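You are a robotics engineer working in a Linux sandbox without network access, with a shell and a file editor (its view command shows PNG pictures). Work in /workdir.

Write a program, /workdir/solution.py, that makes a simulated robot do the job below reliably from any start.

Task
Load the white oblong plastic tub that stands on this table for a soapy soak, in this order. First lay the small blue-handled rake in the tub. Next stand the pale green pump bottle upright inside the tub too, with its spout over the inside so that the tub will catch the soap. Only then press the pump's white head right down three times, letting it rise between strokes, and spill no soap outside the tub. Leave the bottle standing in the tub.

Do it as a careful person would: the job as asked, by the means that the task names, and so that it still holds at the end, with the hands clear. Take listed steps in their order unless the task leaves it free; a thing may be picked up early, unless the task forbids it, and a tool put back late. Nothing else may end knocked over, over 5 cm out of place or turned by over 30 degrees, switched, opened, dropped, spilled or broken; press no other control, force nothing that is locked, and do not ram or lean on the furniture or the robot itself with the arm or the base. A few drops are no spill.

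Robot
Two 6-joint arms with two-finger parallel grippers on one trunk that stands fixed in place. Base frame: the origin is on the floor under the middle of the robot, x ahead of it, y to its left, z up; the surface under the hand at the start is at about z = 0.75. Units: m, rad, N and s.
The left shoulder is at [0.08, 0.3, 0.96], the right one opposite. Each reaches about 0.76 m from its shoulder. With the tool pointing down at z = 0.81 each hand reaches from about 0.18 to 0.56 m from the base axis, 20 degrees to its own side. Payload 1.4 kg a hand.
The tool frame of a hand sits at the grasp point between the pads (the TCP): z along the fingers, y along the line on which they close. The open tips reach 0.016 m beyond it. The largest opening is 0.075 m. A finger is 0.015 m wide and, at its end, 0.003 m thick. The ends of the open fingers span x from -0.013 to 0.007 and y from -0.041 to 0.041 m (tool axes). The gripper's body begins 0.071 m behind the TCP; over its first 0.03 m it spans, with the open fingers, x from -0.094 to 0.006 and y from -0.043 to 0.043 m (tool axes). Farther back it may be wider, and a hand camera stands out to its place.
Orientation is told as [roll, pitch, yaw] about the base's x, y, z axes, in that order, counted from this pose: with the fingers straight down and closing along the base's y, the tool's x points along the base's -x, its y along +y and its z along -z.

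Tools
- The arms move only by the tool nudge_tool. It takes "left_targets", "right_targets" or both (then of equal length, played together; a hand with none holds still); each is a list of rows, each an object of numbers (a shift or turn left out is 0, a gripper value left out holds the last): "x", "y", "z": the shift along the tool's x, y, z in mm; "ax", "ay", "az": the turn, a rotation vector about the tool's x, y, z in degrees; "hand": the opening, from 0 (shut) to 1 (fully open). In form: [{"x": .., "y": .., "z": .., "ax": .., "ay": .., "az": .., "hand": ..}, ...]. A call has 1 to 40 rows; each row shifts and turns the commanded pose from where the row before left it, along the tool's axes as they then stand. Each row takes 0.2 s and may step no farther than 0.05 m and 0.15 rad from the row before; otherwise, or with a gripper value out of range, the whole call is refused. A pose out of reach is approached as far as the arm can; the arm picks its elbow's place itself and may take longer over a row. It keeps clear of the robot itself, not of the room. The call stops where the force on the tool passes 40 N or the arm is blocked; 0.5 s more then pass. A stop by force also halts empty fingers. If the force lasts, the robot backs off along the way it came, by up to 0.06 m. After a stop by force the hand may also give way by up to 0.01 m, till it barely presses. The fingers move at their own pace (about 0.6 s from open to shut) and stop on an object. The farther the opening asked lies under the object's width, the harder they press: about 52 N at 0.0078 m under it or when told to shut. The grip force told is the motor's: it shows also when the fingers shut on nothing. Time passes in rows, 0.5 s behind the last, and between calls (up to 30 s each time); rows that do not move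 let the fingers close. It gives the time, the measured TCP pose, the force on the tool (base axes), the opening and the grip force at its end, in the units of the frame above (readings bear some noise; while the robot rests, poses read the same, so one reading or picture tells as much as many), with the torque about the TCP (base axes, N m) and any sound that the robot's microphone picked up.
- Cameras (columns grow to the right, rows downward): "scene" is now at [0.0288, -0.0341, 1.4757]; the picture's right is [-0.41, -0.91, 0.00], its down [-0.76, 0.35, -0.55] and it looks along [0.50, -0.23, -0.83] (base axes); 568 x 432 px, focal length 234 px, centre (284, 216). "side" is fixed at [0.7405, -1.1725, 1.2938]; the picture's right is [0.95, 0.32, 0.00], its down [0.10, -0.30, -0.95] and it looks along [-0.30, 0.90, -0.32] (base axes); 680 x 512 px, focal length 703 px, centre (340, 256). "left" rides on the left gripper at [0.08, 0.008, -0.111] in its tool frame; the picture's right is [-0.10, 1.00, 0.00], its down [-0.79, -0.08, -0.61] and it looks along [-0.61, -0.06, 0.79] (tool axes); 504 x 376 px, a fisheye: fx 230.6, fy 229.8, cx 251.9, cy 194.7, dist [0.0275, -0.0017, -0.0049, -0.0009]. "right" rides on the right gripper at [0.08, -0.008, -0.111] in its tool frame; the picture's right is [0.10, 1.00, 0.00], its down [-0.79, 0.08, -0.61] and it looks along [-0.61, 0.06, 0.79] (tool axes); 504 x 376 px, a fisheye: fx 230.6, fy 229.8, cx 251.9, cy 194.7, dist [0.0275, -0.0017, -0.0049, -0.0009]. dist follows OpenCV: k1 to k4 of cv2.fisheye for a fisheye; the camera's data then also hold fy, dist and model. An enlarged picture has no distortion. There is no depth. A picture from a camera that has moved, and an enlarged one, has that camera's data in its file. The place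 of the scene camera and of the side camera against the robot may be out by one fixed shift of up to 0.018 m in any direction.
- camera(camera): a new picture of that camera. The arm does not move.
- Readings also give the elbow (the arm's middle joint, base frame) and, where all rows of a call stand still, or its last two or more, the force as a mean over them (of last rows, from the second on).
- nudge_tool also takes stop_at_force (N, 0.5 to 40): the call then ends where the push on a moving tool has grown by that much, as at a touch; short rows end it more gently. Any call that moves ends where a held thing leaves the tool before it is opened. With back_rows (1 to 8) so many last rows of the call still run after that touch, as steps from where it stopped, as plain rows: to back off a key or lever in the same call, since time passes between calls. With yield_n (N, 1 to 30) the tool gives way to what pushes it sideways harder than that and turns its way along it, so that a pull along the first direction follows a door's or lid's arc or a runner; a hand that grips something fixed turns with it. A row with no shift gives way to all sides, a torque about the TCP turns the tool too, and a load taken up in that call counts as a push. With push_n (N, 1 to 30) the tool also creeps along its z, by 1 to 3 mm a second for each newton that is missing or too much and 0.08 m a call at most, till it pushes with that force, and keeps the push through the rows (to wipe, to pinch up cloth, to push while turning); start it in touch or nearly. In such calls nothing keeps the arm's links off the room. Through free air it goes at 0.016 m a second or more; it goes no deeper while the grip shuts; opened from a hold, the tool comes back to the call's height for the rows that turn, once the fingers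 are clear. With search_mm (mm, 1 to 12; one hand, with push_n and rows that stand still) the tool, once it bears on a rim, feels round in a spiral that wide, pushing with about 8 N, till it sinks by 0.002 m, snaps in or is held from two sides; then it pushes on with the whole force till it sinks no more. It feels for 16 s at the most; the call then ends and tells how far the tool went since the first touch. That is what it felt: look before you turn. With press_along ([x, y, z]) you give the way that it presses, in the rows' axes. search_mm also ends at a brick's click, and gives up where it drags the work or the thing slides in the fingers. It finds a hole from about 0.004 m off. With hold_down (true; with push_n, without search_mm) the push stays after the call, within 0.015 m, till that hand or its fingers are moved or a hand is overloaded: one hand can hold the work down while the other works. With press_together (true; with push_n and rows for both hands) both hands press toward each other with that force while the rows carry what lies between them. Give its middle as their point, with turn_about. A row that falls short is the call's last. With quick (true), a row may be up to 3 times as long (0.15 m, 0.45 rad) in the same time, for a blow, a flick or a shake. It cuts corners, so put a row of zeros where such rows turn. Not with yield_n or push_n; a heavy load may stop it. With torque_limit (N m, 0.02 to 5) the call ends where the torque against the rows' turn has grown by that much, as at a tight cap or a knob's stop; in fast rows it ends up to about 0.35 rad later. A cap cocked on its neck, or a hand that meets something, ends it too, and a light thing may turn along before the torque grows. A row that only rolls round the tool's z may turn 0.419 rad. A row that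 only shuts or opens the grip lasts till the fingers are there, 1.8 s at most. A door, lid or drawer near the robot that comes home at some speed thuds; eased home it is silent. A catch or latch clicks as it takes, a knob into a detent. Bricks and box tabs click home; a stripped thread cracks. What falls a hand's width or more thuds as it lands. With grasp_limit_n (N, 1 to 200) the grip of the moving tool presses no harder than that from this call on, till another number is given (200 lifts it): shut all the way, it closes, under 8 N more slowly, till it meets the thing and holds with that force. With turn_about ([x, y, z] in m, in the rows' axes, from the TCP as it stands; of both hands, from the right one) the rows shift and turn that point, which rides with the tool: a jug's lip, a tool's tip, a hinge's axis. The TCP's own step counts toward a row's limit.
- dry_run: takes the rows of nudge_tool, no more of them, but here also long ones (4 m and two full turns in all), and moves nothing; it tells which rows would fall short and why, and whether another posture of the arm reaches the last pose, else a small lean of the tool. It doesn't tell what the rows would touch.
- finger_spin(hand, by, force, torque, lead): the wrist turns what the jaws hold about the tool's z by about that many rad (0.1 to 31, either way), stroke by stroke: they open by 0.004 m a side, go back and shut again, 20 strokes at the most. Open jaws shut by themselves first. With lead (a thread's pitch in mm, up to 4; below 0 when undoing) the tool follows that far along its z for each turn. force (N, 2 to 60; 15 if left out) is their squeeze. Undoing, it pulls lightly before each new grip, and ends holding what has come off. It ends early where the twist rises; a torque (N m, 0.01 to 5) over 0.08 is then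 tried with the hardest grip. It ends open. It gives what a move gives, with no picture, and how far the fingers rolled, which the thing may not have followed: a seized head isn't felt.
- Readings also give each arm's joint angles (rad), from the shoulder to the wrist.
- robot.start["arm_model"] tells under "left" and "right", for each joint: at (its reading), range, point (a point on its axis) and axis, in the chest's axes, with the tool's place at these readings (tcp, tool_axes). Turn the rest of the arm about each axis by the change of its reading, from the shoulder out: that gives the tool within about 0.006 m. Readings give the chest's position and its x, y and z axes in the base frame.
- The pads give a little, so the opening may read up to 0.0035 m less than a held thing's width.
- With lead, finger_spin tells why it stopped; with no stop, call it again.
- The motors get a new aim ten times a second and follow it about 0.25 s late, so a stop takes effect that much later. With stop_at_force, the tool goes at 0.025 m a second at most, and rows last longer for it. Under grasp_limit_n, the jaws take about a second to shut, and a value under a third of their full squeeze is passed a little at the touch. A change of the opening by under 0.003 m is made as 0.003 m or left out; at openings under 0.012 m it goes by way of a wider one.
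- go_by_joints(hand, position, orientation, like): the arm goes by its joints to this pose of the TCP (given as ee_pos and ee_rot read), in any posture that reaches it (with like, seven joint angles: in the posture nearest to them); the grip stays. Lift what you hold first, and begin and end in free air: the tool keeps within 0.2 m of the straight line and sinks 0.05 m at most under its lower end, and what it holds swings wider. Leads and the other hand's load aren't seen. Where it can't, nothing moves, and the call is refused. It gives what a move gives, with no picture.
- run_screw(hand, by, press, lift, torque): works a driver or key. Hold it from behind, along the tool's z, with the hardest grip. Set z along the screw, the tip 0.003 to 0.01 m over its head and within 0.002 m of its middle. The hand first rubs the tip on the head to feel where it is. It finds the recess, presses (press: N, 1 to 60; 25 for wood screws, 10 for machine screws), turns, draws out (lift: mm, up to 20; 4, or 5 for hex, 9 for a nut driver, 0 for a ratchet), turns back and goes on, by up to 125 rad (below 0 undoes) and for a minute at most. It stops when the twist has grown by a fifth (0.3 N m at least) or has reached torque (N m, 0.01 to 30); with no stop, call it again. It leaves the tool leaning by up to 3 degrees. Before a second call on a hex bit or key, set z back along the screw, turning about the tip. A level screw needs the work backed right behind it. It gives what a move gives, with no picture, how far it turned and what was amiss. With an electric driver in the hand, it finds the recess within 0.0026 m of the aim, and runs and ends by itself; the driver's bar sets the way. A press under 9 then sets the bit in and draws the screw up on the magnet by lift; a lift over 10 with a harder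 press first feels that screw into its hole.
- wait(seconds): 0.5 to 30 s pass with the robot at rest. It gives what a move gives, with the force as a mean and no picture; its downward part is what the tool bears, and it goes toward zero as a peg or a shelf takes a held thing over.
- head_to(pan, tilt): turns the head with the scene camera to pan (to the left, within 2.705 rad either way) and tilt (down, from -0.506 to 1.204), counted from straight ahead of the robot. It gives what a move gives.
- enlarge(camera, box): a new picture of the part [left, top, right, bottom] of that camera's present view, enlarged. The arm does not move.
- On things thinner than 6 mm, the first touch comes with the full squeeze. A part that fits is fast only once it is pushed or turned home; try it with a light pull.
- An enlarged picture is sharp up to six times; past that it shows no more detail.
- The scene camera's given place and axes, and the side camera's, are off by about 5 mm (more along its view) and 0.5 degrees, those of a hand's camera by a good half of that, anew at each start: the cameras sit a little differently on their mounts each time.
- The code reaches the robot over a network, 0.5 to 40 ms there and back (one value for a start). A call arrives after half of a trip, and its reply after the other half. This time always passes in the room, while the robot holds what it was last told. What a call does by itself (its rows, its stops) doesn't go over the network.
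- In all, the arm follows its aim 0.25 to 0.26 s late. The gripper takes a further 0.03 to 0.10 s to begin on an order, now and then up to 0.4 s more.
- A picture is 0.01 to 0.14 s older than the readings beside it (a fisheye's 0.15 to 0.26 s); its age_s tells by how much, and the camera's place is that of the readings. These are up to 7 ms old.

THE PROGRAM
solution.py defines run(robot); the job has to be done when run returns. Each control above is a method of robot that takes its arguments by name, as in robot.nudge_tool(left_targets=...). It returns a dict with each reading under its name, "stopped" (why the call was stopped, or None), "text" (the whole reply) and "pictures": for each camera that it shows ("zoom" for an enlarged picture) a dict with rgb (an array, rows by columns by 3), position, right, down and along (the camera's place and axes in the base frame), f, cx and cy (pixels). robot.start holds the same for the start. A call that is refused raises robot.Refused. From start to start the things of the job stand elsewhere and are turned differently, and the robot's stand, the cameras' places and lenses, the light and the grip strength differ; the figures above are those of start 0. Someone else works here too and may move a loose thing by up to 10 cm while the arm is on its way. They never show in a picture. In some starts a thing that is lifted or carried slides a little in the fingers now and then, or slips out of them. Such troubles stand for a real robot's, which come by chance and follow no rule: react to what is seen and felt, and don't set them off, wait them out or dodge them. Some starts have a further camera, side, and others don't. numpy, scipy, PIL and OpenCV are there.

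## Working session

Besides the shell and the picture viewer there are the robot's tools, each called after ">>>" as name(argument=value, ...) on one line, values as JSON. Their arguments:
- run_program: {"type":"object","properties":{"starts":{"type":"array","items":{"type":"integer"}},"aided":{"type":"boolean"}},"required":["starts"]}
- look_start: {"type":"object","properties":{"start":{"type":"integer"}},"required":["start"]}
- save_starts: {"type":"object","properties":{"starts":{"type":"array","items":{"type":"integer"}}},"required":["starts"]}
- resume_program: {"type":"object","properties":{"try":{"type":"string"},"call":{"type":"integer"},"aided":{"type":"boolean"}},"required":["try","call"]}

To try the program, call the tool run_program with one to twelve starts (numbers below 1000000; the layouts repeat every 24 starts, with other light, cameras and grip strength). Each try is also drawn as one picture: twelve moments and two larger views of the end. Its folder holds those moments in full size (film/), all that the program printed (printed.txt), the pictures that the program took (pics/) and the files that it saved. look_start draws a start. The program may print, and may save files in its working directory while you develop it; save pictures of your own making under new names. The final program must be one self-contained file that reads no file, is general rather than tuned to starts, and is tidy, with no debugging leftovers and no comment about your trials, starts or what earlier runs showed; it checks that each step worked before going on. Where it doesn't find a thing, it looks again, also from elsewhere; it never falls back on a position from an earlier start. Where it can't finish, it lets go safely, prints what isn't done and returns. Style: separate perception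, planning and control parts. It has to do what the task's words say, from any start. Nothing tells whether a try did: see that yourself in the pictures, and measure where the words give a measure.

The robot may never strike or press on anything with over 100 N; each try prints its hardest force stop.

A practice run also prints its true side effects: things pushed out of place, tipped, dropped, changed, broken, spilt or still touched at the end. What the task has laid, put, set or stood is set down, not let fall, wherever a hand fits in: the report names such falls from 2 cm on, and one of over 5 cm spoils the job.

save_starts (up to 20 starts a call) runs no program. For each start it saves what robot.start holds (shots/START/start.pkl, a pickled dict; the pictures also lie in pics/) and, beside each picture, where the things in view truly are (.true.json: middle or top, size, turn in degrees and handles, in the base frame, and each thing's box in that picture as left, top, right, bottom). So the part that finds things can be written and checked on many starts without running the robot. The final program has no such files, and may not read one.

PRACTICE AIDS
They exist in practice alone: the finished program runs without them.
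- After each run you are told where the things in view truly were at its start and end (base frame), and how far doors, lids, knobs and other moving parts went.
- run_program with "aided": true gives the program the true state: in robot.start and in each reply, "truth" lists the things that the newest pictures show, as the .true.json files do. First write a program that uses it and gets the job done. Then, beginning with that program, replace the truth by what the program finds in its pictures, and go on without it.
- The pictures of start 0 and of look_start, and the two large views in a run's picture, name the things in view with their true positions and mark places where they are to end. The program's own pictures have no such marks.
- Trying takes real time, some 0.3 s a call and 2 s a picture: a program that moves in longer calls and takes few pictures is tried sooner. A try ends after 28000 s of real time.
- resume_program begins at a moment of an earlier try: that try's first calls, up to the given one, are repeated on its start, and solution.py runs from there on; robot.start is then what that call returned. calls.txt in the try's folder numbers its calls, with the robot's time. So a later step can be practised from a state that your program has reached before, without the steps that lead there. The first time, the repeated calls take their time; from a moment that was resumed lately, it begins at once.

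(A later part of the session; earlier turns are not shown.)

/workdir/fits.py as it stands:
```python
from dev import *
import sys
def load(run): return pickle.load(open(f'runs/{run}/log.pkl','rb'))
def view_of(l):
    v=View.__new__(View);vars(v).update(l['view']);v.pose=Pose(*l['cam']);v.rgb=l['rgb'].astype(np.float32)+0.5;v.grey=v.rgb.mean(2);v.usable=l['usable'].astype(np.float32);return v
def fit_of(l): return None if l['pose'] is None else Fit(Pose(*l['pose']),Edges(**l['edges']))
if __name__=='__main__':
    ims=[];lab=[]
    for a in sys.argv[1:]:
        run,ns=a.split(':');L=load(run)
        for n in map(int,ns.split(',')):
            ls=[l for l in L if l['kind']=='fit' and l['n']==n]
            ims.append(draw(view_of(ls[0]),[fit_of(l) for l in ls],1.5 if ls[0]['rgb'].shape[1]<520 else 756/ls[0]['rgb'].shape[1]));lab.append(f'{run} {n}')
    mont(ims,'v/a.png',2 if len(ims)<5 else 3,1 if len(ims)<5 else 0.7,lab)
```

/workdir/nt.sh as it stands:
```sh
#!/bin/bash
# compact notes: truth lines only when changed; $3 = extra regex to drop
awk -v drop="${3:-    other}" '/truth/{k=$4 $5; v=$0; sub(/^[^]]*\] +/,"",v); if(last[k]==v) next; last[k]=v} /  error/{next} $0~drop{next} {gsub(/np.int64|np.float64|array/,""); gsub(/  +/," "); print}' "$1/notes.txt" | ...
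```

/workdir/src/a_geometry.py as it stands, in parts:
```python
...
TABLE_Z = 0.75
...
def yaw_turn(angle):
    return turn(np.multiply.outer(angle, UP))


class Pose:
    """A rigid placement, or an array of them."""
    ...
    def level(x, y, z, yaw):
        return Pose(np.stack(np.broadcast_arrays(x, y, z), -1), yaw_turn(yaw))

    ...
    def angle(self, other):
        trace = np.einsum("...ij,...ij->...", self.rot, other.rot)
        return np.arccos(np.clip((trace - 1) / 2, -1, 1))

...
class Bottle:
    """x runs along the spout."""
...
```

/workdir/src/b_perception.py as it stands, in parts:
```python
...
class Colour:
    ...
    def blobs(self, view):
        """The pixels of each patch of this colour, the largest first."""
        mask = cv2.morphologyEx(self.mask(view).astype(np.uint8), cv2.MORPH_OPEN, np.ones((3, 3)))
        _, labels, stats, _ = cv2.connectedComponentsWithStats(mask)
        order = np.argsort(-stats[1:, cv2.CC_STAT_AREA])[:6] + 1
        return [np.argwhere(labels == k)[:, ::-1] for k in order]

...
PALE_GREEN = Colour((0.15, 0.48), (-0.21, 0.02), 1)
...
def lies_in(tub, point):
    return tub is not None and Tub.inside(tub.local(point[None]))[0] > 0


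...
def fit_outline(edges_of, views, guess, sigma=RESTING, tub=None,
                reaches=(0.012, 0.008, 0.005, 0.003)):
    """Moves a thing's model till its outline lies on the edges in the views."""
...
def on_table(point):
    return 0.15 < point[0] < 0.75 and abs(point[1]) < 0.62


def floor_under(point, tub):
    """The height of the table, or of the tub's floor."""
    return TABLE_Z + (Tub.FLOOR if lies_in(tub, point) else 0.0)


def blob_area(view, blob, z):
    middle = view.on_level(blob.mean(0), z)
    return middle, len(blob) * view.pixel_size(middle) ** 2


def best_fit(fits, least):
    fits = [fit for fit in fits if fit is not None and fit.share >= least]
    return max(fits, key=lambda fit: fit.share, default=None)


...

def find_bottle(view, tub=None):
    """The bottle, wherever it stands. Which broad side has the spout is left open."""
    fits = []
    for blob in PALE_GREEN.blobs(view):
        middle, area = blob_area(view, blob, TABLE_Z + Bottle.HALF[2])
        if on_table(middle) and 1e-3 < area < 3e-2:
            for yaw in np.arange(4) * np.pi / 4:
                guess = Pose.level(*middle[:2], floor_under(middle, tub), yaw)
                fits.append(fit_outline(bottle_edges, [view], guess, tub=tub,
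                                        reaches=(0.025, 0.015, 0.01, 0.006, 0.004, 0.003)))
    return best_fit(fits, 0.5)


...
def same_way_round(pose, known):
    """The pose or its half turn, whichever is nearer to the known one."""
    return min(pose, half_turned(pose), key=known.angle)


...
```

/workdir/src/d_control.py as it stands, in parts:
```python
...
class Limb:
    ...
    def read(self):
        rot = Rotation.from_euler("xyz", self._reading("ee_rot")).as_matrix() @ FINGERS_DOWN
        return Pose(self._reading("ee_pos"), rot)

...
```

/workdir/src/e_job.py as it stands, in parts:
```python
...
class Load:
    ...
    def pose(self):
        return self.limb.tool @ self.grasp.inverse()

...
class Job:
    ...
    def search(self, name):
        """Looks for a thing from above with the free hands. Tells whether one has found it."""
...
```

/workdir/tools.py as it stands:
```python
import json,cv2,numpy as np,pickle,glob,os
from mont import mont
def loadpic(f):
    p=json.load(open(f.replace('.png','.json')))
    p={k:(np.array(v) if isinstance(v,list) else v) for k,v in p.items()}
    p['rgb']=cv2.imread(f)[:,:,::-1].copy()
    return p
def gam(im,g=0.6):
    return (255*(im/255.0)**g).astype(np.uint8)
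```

```bash
cd /workdir && python an.py 020 | grep -v "^      " | cut -c1-200; ./nt.sh runs/020_start225 150 '    other|way |truth' | grep -B22 -A8 "UPSET" | cut -c1-150; echo;  ./nt.sh runs/020_start226 150 '    other|way |truth|sink' | grep -B7 -A3 "not where" | cut -c1-150
```

```text
020_start134 rR30 bL28 | unloc 1 / 22 | minshare {'r': 0.87, 't': 0.86, 'b': 0.72} held 0.73 maxshift 5 | press 6 [-2.0, 1.0, -13.0] pump [] | sought 0 resync 0 t [132 165.0]
020_start216 rR30 bR28 | unloc 0 / 23 | minshare {'r': 0.96, 't': 0.98, 'b': 0.96} held 0.9 maxshift 5 | press 6 [-3.0, 1.0, -15.0] pump [] | sought 0 resync 0 t [136 170.2]
020_start217 rL0 rR0 bR35 | unloc 0 / 29 | minshare {'r': 0.91, 't': 0.93, 'b': 0.86} held 0.93 maxshift 3 | press 6 [-0.0, 0.0, -10.0] pump [] | sought 0 resync 0 t [171 209.3]
020_start218 rL0 rR10 bR28 bR28 | unloc 1 / 36 | minshare {'r': 0.92, 't': 0.89, 'b': 0.87} held 0.95 maxshift 14 | press 6 [-1.0, 0.0, -17.0] pump [] | sought 0 resync 0 t [206 261.9]
020_start219 rL0 rR10 bR35 | unloc 0 / 29 | minshare {'r': 0.89, 't': 0.95, 'b': 0.92} held 0.89 maxshift 12 | press 6 [-0.0, -0.0, -13.0] pump [] | sought 0 resync 0 t [172 223.6]
020_start220 rL0 rR10 bR35 bR28 bR28 bR28 | unloc 0 / 42 | minshare {'r': 0.97, 't': 0.94, 'b': 0.81} held 0.93 maxshift 35 | press 6 [-1.0, 0.0, -11.0] pump [] | sought 2 resync 0 t [253 313.8]
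020_start221 rL0 rR0 bR35 | unloc 0 / 30 | minshare {'r': 0.88, 't': 0.97, 'b': 0.76} held 0.89 maxshift 3 | press 6 [-1.0, -1.0, -17.0] pump [] | sought 0 resync 0 t [175 221.7]
020_start222 rL0 rR10 bL20 bR20 | unloc 2 / 35 | minshare {'r': 0.93, 't': 0.92, 'b': 0.84} held 0.97 maxshift 2 | press 6 [-2.0, -0.0, -11.0] pump [] | sought 1 resync 0 t [212 258.0]
020_start223 rL10 rR20 bL20 bR28 | unloc 0 / 36 | minshare {'r': 0.87, 't': 0.87, 'b': 0.96} held 0.82 maxshift 3 | press 6 [-1.0, 1.0, -10.0] pump [] | sought 0 resync 1 t [216 259.5]
020_start224 rR20 bL35 bR20 | unloc 0 / 28 | minshare {'r': 0.87, 't': 0.93, 'b': 0.91} held 0.76 maxshift 4 | press 6 [-1.0, 0.0, -12.0] pump [] | sought 0 resync 0 t [168 215.2]
020_start225 rR30 bL35 | unloc 0 / 28 | minshare {'r': 0.85, 't': 0.81, 'b': 0.91} held 0.73 maxshift 3 | press 6 [-1.0, -1.0, -14.0] pump [] | sought 0 resync 0 t [157 202.1]
020_start226 rL0 rR10 bL35 bR10 bR10 bR10 | unloc 0 / 39 | minshare {'r': 0.89, 't': 0.94, 'b': 0.44} held 0.89 maxshift 4 | press 6 [-2.0, -0.0, -15.0] pump [] | sought 5 resync 0 t [235 294.5]
[57 77.4] look left True ((230), 284) tool (0.3720,0.1867,0.9662 y160.5 t152.1)
[59 79.6] look left True ((143), 191) tool (0.3816,0.1031,0.9452 y151.6 t144.8)
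[59 79.6] refit bottle (0.4204,0.0749,0.7500 y-36.6 t0.0) 0.95 114 [ 0.1 -1.2 0. ]
[62 82.6] look left True ((119), 150) tool (0.3992,0.0828,0.9055 y153.0 t144.5)
[62 82.6] refit bottle (0.4206,0.0749,0.7500 y-36.9 t0.0) 0.91 115 [ 0.2 -0. 0. ]
[64 86.2] at grasp (-0.0013,-0.0003,-0.0002 y-0.1 t0.3)
[67 89.3] look left True ((75), 110) tool (0.4184,0.0769,0.9107 y153.1 t146.4)
[67 89.3] held ('(0.4166,0.0761,0.7822 y-36.5 t1.4)', (1.0), 105, ([ 1.6, -1.8, -1.1, 0.1, -0.4, 0.3])) gap 0.0311
[67 89.3] place (0.3855,-0.1310,0.7540 y-79.7 t0.0) 0.1
[69 92.5] look left True ((52), 69) tool (0.3971,-0.0151,1.0110 y130.6 t145.1)
[69 92.5] held ('(0.3957,-0.0188,0.8824 y-59.8 t0.8)', (0.96), 105, ([ 0.4, 0.1, -0.1, -0. , 0.1, -0.2])) gap 0.0311
[71 95.3] look left True ((57), 71) tool (0.3890,-0.1221,0.9796 y111.4 t145.1)
[71 95.3] held ('(0.3866,-0.1254,0.8515 y-79.0 t0.9)', (0.97), 104, ([ 0.2, 0.5, 0.5, 0.1, -0.4, 0. ])) gap 0.0311
[71 95.3] refit tub (0.4131,-0.2104,0.7504 y100.0 t0.0) 0.98 56 [-0.5 0.9 0.4]
[74 98.1] look left True ((73), 102) tool (0.3872,-0.1270,0.9214 y110.3 t146.6)
[74 98.1] held ('(0.3839,-0.1284,0.7930 y-80.2 t1.2)', (0.99), 104, ([ 1.3, -0.1, -0.3, -0.1, -0.8, -0.2])) gap 0.0311
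[75 100.3] sink [ -0.3 -2.8 -14.8] -4.6 [-1.9 2.8 -3.8]
[76 101.4] sink [ -1.5 -0.6 -12.4] 2.7 [ 1.7 -0.7 -1.5]
[77 102.6] sink [-1. -0.5 -7.6] 2.9 [ 0.8 0.1 -1.1]
[78 103.7] down (0.3843,-0.1277,0.7627 y-80.0 t0.5) for (0.3855,-0.1300,0.7540 y-80.0 t0.0) [-2.7 4.8 -5.5]
[79 103.7] look left True ((64), 97) tool (0.3868,-0.1262,0.8905 y110.1 t146.1)
[79 103.7] held ('(0.3847,-0.1274,0.7617 y-79.9 t1.0)', (0.97), 68, ([-1. , -0.4, -0.3, -0.2, 0.8, 0.1])) gap 0.0311
[80 105.3] UPSET something is under the bottle
[87 114.8] survey {'tub': '(0.4137,-0.2113,0.7500 y100.3 t0.0)', 'rake': '(0.4229,-0.2653,0.7540 y100.9 t0.0)'} missing []
[87 114.8] place (0.3856,-0.1310,0.7540 y-79.7 t0.0) 0.1
[89 120.3] look left True ((59), 80) tool (0.4466,0.3304,1.0180 y169.0 t147.9)
[89 120.3] held ('(0.4414,0.3279,0.8891 y-21.2 t3.5)', (0.84), 105, ([-1. , 0.3, -0.2, -0.1, 0.6, 0.3])) gap 0.0311
[91 123.6] look left True ((57), 73) tool (0.4660,0.1324,1.0176 y140.4 t147.3)
[91 123.6] held ('(0.4633,0.1338,0.8885 y-49.0 t2.5)', (1.0), 106, ([ 0.3, -0. , -0.2, 0.3, -0.2, -0.1])) gap 0.0311
[93 126.9] look left True ((49), 60) tool (0.3986,-0.0453,1.0128 y116.8 t145.3)
[93 126.9] held ('(0.3979,-0.0477,0.8841 y-73.0 t0.2)', (1.0), 105, ([ 0.3, 0.2, 0.5, 0.2, -0.2, 0. ])) gap 0.0311

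[136 174.9] look right True ((292), 309) tool (0.3713,-0.2194,0.9843 y-170.3 t172.6)
[136 174.9] sought bottle ('(0.4039,-0.1312,0.7540 y132.3 t0.0)', (1.0))
[138 177.8] look right True ((230), 267) tool (0.3934,-0.1417,0.9658 y-158.6 t169.8)
[138 177.8] refit bottle (0.4039,-0.1317,0.7540 y12.5 t0.0) 0.54 80 [-2.7 1.4 0. ]
[141 181.0] look right True ((277), 302) tool (0.3942,-0.1329,0.9190 y-167.4 t169.0)
[141 181.0] refit bottle (0.4037,-0.1318,0.7540 y12.5 t0.0) 0.49 79 [-0.2 -0.1 0. ]
[141 181.0] sought bottle ('(0.4037,-0.1318,0.7540 y131.5 t0.0)', (0.92))
[141 181.0] UPSET the bottle is not where it was
[149 187.4] survey {'tub': '(0.4470,-0.1824,0.7500 y132.4 t0.0)', 'rake': '(0.4789,-0.2173,0.7540 y133.0 t0.0)', 'bottle': '(0.4021,-0.1308,0.7540 y-4
[152 194.1] look right True ((256), 296) tool (0.4194,-0.2196,0.9833 y-168.9 t168.9)
[154 196.3] look right True ((219), 249) tool (0.4058,-0.1317,0.9765 y-153.8 t169.2)
--
[189 238.2] survey {'tub': '(0.4468,-0.1825,0.7500 y132.5 t0.0)', 'rake': '(0.4805,-0.2196,0.7540 y132.7 t0.0)', 'bottle': '(0.4070,-0.1339,0.7540 y21
[189 238.2] plan bottle 0.2897559120757676 1 11 (-0.0048,-0.0009,0.1281 y-170.0 t170.0)
[192 246.3] look right True ((242), 270) tool (0.3676,-0.2189,0.9808 y-161.4 t169.1)
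[192 246.3] sought bottle ('(0.4040,-0.1314,0.7540 y-47.4 t0.0)', (1.0))
[194 249.0] look right True ((174), 224) tool (0.3950,-0.1508,0.9643 y-148.9 t169.4)
[194 249.0] refit bottle (0.4042,-0.1320,0.7540 y13.3 t0.0) 0.44 72 [-2.8 2. 0. ]
[194 249.0] sought bottle ('(0.4045,-0.1316,0.7540 y-47.3 t0.0)', (1.0))
[194 249.0] UPSET the bottle is not where it was
[202 254.8] survey {'tub': '(0.4468,-0.1826,0.7500 y132.5 t0.0)', 'rake': '(0.4806,-0.2196,0.7540 y133.0 t0.0)', 'bottle': '(0.4072,-0.1340,0.7540 y22
[202 254.8] plan bottle 0.27351884378934 1 6 (-0.0049,0.0000,0.1281 y180.0 t170.0)
[205 262.5] look right True ((284), 310) tool (0.3657,-0.2148,0.9740 y-168.0 t169.9)
```

```bash
cd /workdir && ./nt.sh runs/020_start226 190 '    other [tr]|way rake|truth|sink|look' | sed -n '/^\[12[0-9] /,/^\[21[0-9] /p' | sed "s/'tub': '[^']*', //; s/'rake': '[^']*', //" | cut -c1-140 | head -50; python - <<'E'
import pickle
L=pickle.load(open('/workdir/runs/020_start226/log.pkl','rb'))
print([(l['n'],l['tag']) for l in L if l['kind']=='fit' and 'survey bottle' in l['tag']])
E
```

```text
[122 157.3] down (0.4059,-0.1372,0.7511 y-47.8 t1.6) for (0.3999,-0.1304,0.7540 y-47.8 t0.0) [-0.9 -0.4 -4.2]
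[125 160.4] refit bottle (0.4045,-0.1324,0.7540 y-46.7 t0.0) 0.99 73 [-1.4 4.7 0. ]
[125 160.4] way bottle (0.4045,-0.1324,0.7540 y-46.7 t0.0) 4.0 3.19
[132 167.5] way bottle (0.4067,-0.1331,0.7540 y21.2 t0.0) 0.0 3.03
[133 167.5] survey {'bottle': '(0.4067,-0.1331,0.7540 y21.2 t0.0)'} missing []
[133 167.5] plan bottle 0.25126778025804253 1 6 (-0.0049,0.0000,0.1281 y180.0 t170.0)
[136 174.9] other bottle (0.4035,-0.1317,0.7540 y12.1 t0.0) 0.39 70 [-3.2 1.4 0. ]
[136 174.9] sought bottle ('(0.4039,-0.1312,0.7540 y132.3 t0.0)', (1.0))
[138 177.8] refit bottle (0.4039,-0.1317,0.7540 y12.5 t0.0) 0.54 80 [-2.7 1.4 0. ]
[138 177.8] way bottle (0.4039,-0.1317,0.7540 y12.5 t0.0) 3.03 2.98
[141 181.0] refit bottle (0.4037,-0.1318,0.7540 y12.5 t0.0) 0.49 79 [-0.2 -0.1 0. ]
[141 181.0] sought bottle ('(0.4037,-0.1318,0.7540 y131.5 t0.0)', (0.92))
[141 181.0] UPSET the bottle is not where it was
[148 187.4] way bottle (0.4021,-0.1308,0.7540 y-44.8 t0.0) 0.0 3.54
[149 187.4] survey {'bottle': '(0.4021,-0.1308,0.7540 y-44.8 t0.0)'} missing []
[152 194.1] other bottle (0.4040,-0.1319,0.7540 y-46.0 t0.0) 1.0 71 [ 1.9 -1.1 0. ]
[154 196.3] refit bottle (0.4050,-0.1315,0.7540 y-47.6 t0.0) 1.0 85 [ 2.9 -0.7 0. ]
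[154 196.3] way bottle (0.4050,-0.1315,0.7540 y-47.6 t0.0) 3.54 0.53
[157 198.8] refit bottle (0.4048,-0.1315,0.7540 y-47.8 t0.0) 0.99 82 [-0.2 -0.1 0. ]
[157 198.8] way bottle (0.4048,-0.1315,0.7540 y-47.8 t0.0) 4.0 0.39
[158 200.9] touch [-2.3 0.7 1.3] [1.6 0.6 3.6]
[159 203.8] press 15.0 [ -2.2 -0.3 -13.7] [ 0.8 0.2 16.4]
[160 205.3] press 20.0 [ -2.4 0.4 -15. ] [-2. -1.2 20.1]
[166 210.7] refit bottle (0.4047,-0.1318,0.7540 y-47.7 t0.0) 0.98 83 [-0.1 -0.3 0. ]
[166 210.7] way bottle (0.4047,-0.1318,0.7540 y-47.7 t0.0) 4.0 0.4
[167 213.1] touch [-2.5 0.1 0.3] [-0.5 -0.4 1.9]
[168 216.1] press 15.0 [ -3. -0.3 -14.2] [-0.8 -0.4 15.7]
[169 217.6] press 20.0 [ -3.1 -0.2 -15.4] [-0.9 -1. 20. ]
[174 222.0] refit bottle (0.4046,-0.1319,0.7540 y-47.7 t0.0) 0.99 83 [-0.1 -0.1 0. ]
[174 222.0] way bottle (0.4046,-0.1319,0.7540 y-47.7 t0.0) 4.0 0.4
[175 224.2] touch [-1.4 -0.3 0.1] [1.1 1.4 2.4]
[176 227.1] press 15.0 [ -1.8 -0.1 -14.3] [-0.4 0.3 15.2]
[177 228.6] press 20.0 [ -2.5 0.3 -15.5] [-0.5 -1.2 20.2]
[188 238.2] way bottle (0.4070,-0.1339,0.7540 y21.9 t0.0) 0.0 2.92
[189 238.2] survey {'bottle': '(0.4070,-0.1339,0.7540 y21.9 t0.0)'} missing []
[189 238.2] plan bottle 0.2897559120757676 1 11 (-0.0048,-0.0009,0.1281 y-170.0 t170.0)
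[192 246.3] other bottle (0.4040,-0.1315,0.7540 y11.0 t0.0) 0.37 68 [-3. 2.5 0. ]
[192 246.3] sought bottle ('(0.4040,-0.1314,0.7540 y-47.4 t0.0)', (1.0))
[194 249.0] refit bottle (0.4042,-0.1320,0.7540 y13.3 t0.0) 0.44 72 [-2.8 2. 0. ]
[194 249.0] sought bottle ('(0.4045,-0.1316,0.7540 y-47.3 t0.0)', (1.0))
[194 249.0] UPSET the bottle is not where it was
[201 254.8] way bottle (0.4072,-0.1340,0.7540 y22.5 t0.0) 2.92 2.94
[202 254.8] survey {'bottle': '(0.4072,-0.1340,0.7540 y22.5 t0.0)'} missing []
[202 254.8] plan bottle 0.27351884378934 1 6 (-0.0049,0.0000,0.1281 y180.0 t170.0)
[205 262.5] other bottle (0.4031,-0.1322,0.7540 y11.8 t0.0) 0.43 68 [-4. 1.8 0. ]
[205 262.5] sought bottle ('(0.4040,-0.1314,0.7540 y-47.7 t0.0)', (0.98))
[207 265.2] refit bottle (0.4033,-0.1318,0.7540 y13.1 t0.0) 0.54 81 [-3.9 2.2 0. ]
[207 265.2] way bottle (0.4033,-0.1318,0.7540 y13.1 t0.0) 4.0 2.95
[210 268.4] refit bottle (0.4032,-0.1323,0.7540 y12.5 t0.0) 0.5 80 [-0.1 -0.5 0. ]
[(12, 'survey bottle'), (49, 'survey bottle'), (92, 'survey bottle'), (132, 'survey bottle'), (148, 'survey bottle'), (188, 'survey bottle'), (201, 'survey bottle'), (234, 'survey bottle')]
```

```bash
cd /workdir && python fits.py 020_start226:132,148,138,210; ./nt.sh runs/020_start226 150 '    other [tr]|way rake|truth|sink|look' | sed -n '/^\[210 /,$p' | sed "s/'tub': '[^']*', //; s/'rake': '[^']*', //" | cut -c1-140
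```

```text
[210 268.4] refit bottle (0.4032,-0.1323,0.7540 y12.5 t0.0) 0.5 80 [-0.1 -0.5 0. ]
[210 268.4] way bottle (0.4032,-0.1323,0.7540 y12.5 t0.0) 4.0 2.81
[213 272.9] at grasp (-0.0002,-0.0009,0.0022 y0.1 t0.4)
[216 275.8] held None gap 0.0308
[224 286.1] down (0.4025,-0.1320,0.7524 y12.5 t0.3) for (0.4032,-0.1323,0.7540 y12.5 t0.0) [-3.3 -2. -2.7]
[227 289.2] refit bottle (0.4169,-0.1307,0.7540 y-18.5 t0.0) 0.91 66 [14.4 1.3 0. ]
[227 289.2] way bottle (0.4169,-0.1307,0.7540 y-18.5 t0.0) 0.0 2.82
[227 289.2] UPSET the bottle has slid in the fingers
[234 294.5] way bottle (0.4161,-0.1304,0.7540 y-17.0 t0.0) 2.82 3.53
[235 294.5] survey {'bottle': '(0.4161,-0.1304,0.7540 y-1
```

View /workdir/v/a.png

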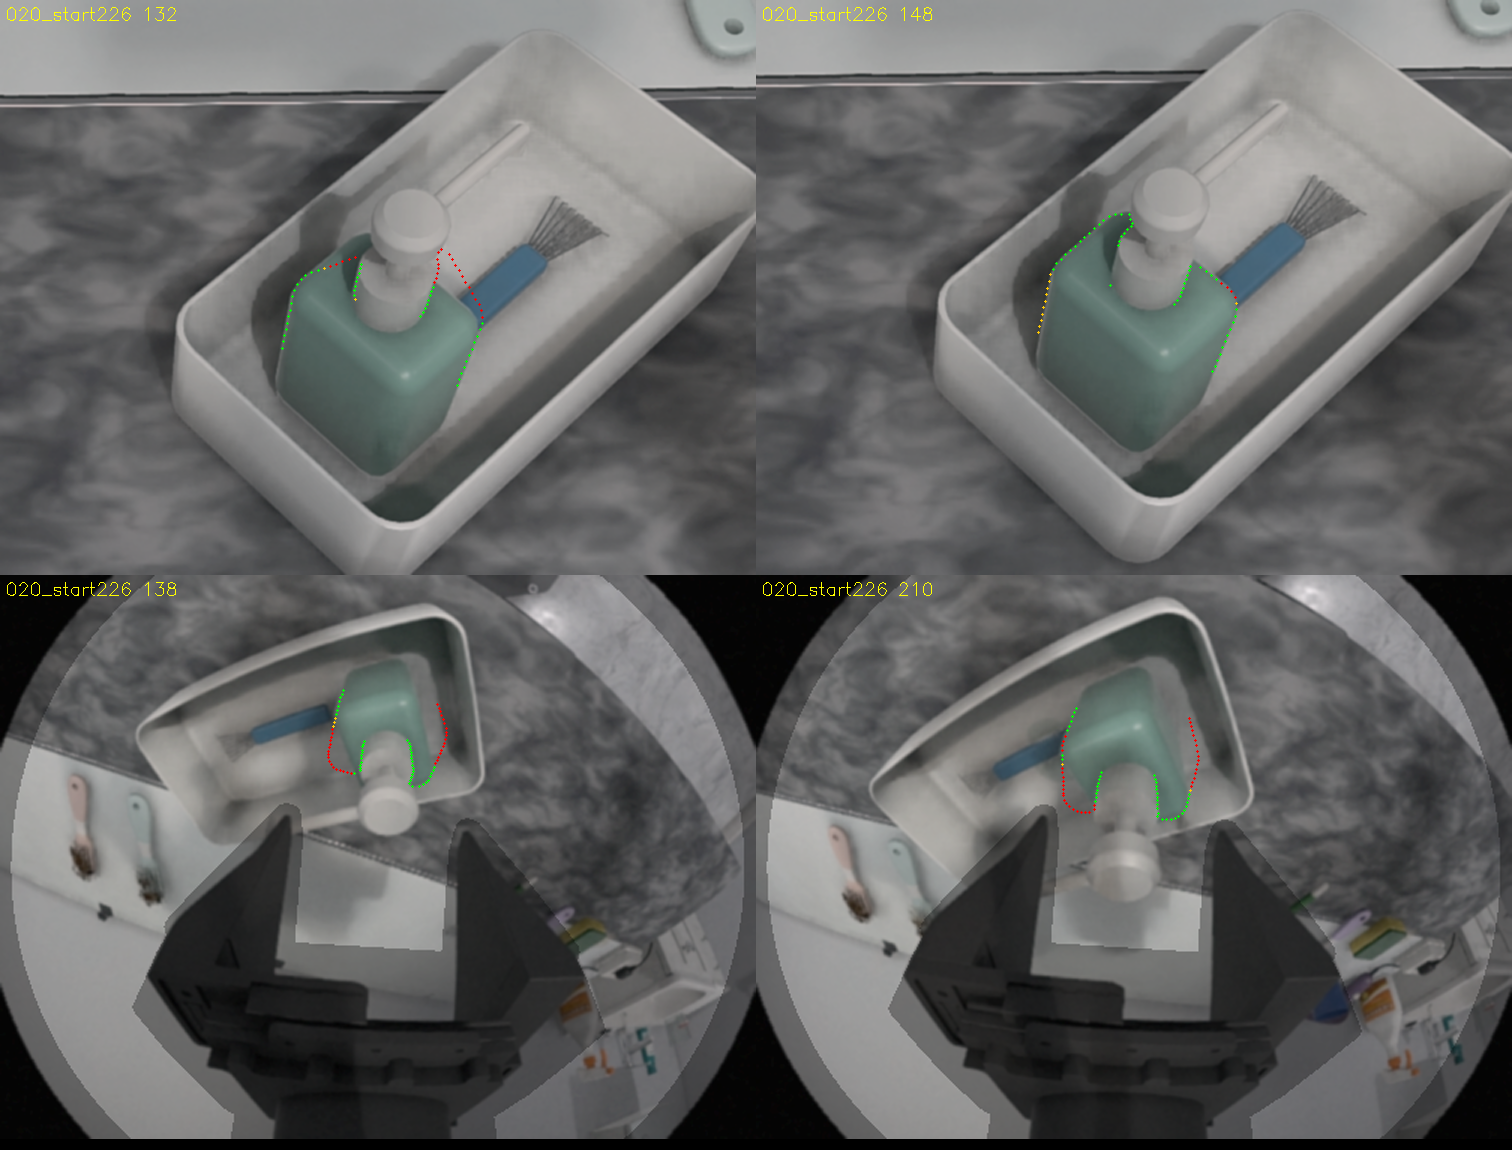

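```bash
cd /workdir && python - <<'E'
def sub(f,a,b):
    s=open(f).read(); assert s.count(a)==1,(f,a,s.count(a)); open(f,'w').write(s.replace(a,b))
sub('src/b_perception.py','''def find_bottle(view, tub=None):
    """The bottle, wherever it stands. Which broad side has the spout is left open."""
    fits = []
    for blob in PALE_GREEN.blobs(view):
        middle, area = blob_area(view, blob, TABLE_Z + Bottle.HALF[2])
        if on_table(middle) and 1e-3 < area < 3e-2:
            for yaw in np.arange(4) * np.pi / 4:
                guess = Pose.level(*middle[:2], floor_under(middle, tub), yaw)
                fits.append(fit_outline(bottle_edges, [view], guess, tub=tub,
                                        reaches=(0.025, 0.015, 0.01, 0.006, 0.004, 0.003)))
    return best_fit(fits, 0.5)
''','''def fit_bottle(view, guess, tub):
    """The bottle's sides fit at more turns than one, so other turns are tried against a poor fit."""
    first = fit_outline(bottle_edges, [view], guess, tub=tub)
    if first.share > 0.9:
        return first
    turned = [first.pose @ Pose(rot=yaw_turn(yaw)) for yaw in np.radians([-60, -30, 30, 60, 90])]
    best = best_fit([fit_outline(bottle_edges, [view], guess, tub=tub) for guess in turned], 0.0)
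    return best if best.share > first.share + 0.08 else first


def find_bottle(view, tub=None):
    """The bottle, wherever it stands. Which broad side has the spout is left open."""
    fits = []
    for blob in PALE_GREEN.blobs(view):
        middle, area = blob_area(view, blob, TABLE_Z + Bottle.HALF[2])
        if on_table(middle) and 1e-3 < area < 3e-2:
            for yaw in np.arange(4) * np.pi / 4:
                guess = Pose.level(*middle[:2], floor_under(middle, tub), yaw)
                fits.append(fit_outline(bottle_edges, [view], guess, tub=tub,
                                        reaches=(0.025, 0.015, 0.01, 0.006, 0.004, 0.003)))
    fit = best_fit(fits, 0.3)
    return fit and best_fit([fit_bottle(view, fit.pose, tub)], 0.5)
''')
E
cat > t20.py <<'E'
from dev import *
from fits import *
import re,glob,time
from multiprocessing import Pool
def P(s):
    m=re.search(r'\(([-\d.]+),([-\d.]+),([-\d.]+) y([-\d.]+)',s); return Pose.level(*map(float,m.groups()[:3]),np.radians(float(m[4])))
def one(d):
    L=load(d[5:]); N=open(d+'/notes.txt').read().split('\n'); out=[]; st=[]
    tubs=[(int(l[1:].split()[0]),P(l.split("'tub'")[1])) for l in N if '] survey {' in l]
    for l in L:
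        if l['kind']=='fit' and l['tag'] in('survey bottle','refit bottle') and l['pose'] is not None:
            tub=min(tubs,key=lambda t:abs(t[0]-l['n']))[1]; v=view_of(l); f=fit_of(l)
            g=fit_bottle(v,f.pose,tub)
            dy=abs(np.degrees(same_way_round(g.pose,f.pose).angle(f.pose)))
            # how well do wrong turns do?
            alts=[fit_outline(bottle_edges,[v],g.pose@Pose(rot=yaw_turn(y)),tub=tub) for y in np.radians([-60,-30,30,60,90])]
            alt=max([a.share for a in alts if same_way_round(a.pose,g.pose).angle(g.pose)>0.3],default=0)
            st.append((l['tag'][0]=='s',bool(lies_in(tub,g.pose.pos)),g.share,alt))
            if dy>8 or alt>g.share-0.1: out.append(f"{d[5:]} {l['n']} {l['tag']} old {f.share:.2f} new {g.share:.2f} dyaw {dy:.0f} alt {alt:.2f}")
    return out,st
if __name__=='__main__':
    ds=sorted(sum([glob.glob(f'runs/{a}*') for a in sys.argv[1:]],[]))
    with Pool(os.cpu_count()) as p: R=p.map(one,ds)
    for o,_ in R:
        for x in o: print(x)
    S=np.array(sum([s for _,s in R],[]),float)
    for a in(0,1):
        for b in(0,1):
            s=S[(S[:,0]==a)&(S[:,1]==b)]; print('survey' if a else 'hand','intub' if b else 'table',len(s),'right',np.percentile(s[:,2],[0,5,50]).round(2),'wrong',np.percentile(s[:,3],[50,95,100]).round(2))
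E
nproc; time OMP_NUM_THREADS=1 python t20.py 014 019 020 017
```

```text
2/workdir/src/b_perception.py:235: RuntimeWarning: Mean of empty slice.
  step = view.pixel_size(points.mean(0)) / 2
numpy/_core/_methods.py:136: RuntimeWarning: invalid value encountered in divide
  ret = um.true_divide(
multiprocessing.pool.RemoteTraceback: 
"""
Traceback (most recent call last):
  File "/workdir/t20.py", line 13, in one
    g=fit_bottle(v,f.pose,tub)
  File "/workdir/src/b_perception.py", line 456, in fit_bottle
    best = best_fit([fit_outline(bottle_edges, [view], guess, tub=tub) for guess in turned], 0.0)
                     ~~~~~~~~~~~^^^^^^^^^^^^^^^^^^^^^^^^^^^^^^^^^^^^^^
  File "/workdir/src/b_perception.py", line 406, in fit_outline
    edges = gather(pose, reach)
  File "/workdir/src/b_perception.py", line 401, in gather
    parts = [edges_of(view, pose, reach, tub) for view in views]
             ~~~~~~~~^^^^^^^^^^^^^^^^^^^^^^^^
  File "/workdir/src/b_perception.py", line 349, in bottle_edges
    return PALE_GREEN.edges(view, *(np.concatenate(p) for p in zip(*parts)), reach)
           ~~~~~~~~~~~~~~~~^^^^^^^^^^^^^^^^^^^^^^^^^^^^^^^^^^^^^^^^^^^^^^^^^^^^^^^^
  File "/workdir/src/b_perception.py", line 294, in edges
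    offsets, usable, chroma, grey = cross_sections(view, points, normals, reach, chroma,
                                    ~~~~~~~~~~~~~~^^^^^^^^^^^^^^^^^^^^^^^^^^^^^^^^^^^^^^
  File "/workdir/src/b_perception.py", line 236, in cross_sections
    count = int(reach / step) + 7
            ~~~^^^^^^^^^^^^^^
ValueError: cannot convert float NaN to integer
"""

The above exception was the direct cause of the following exception:

Traceback (most recent call last):
  File "/workdir/t20.py", line 23, in <module>
    with Pool(os.cpu_count()) as p: R=p.map(one,ds)
                                      ~~~~~^^^^^^^^
ValueError: cannot convert float NaN to integer

real	1m56.315s
user	3m35.393s
sys	0m1.297s
```

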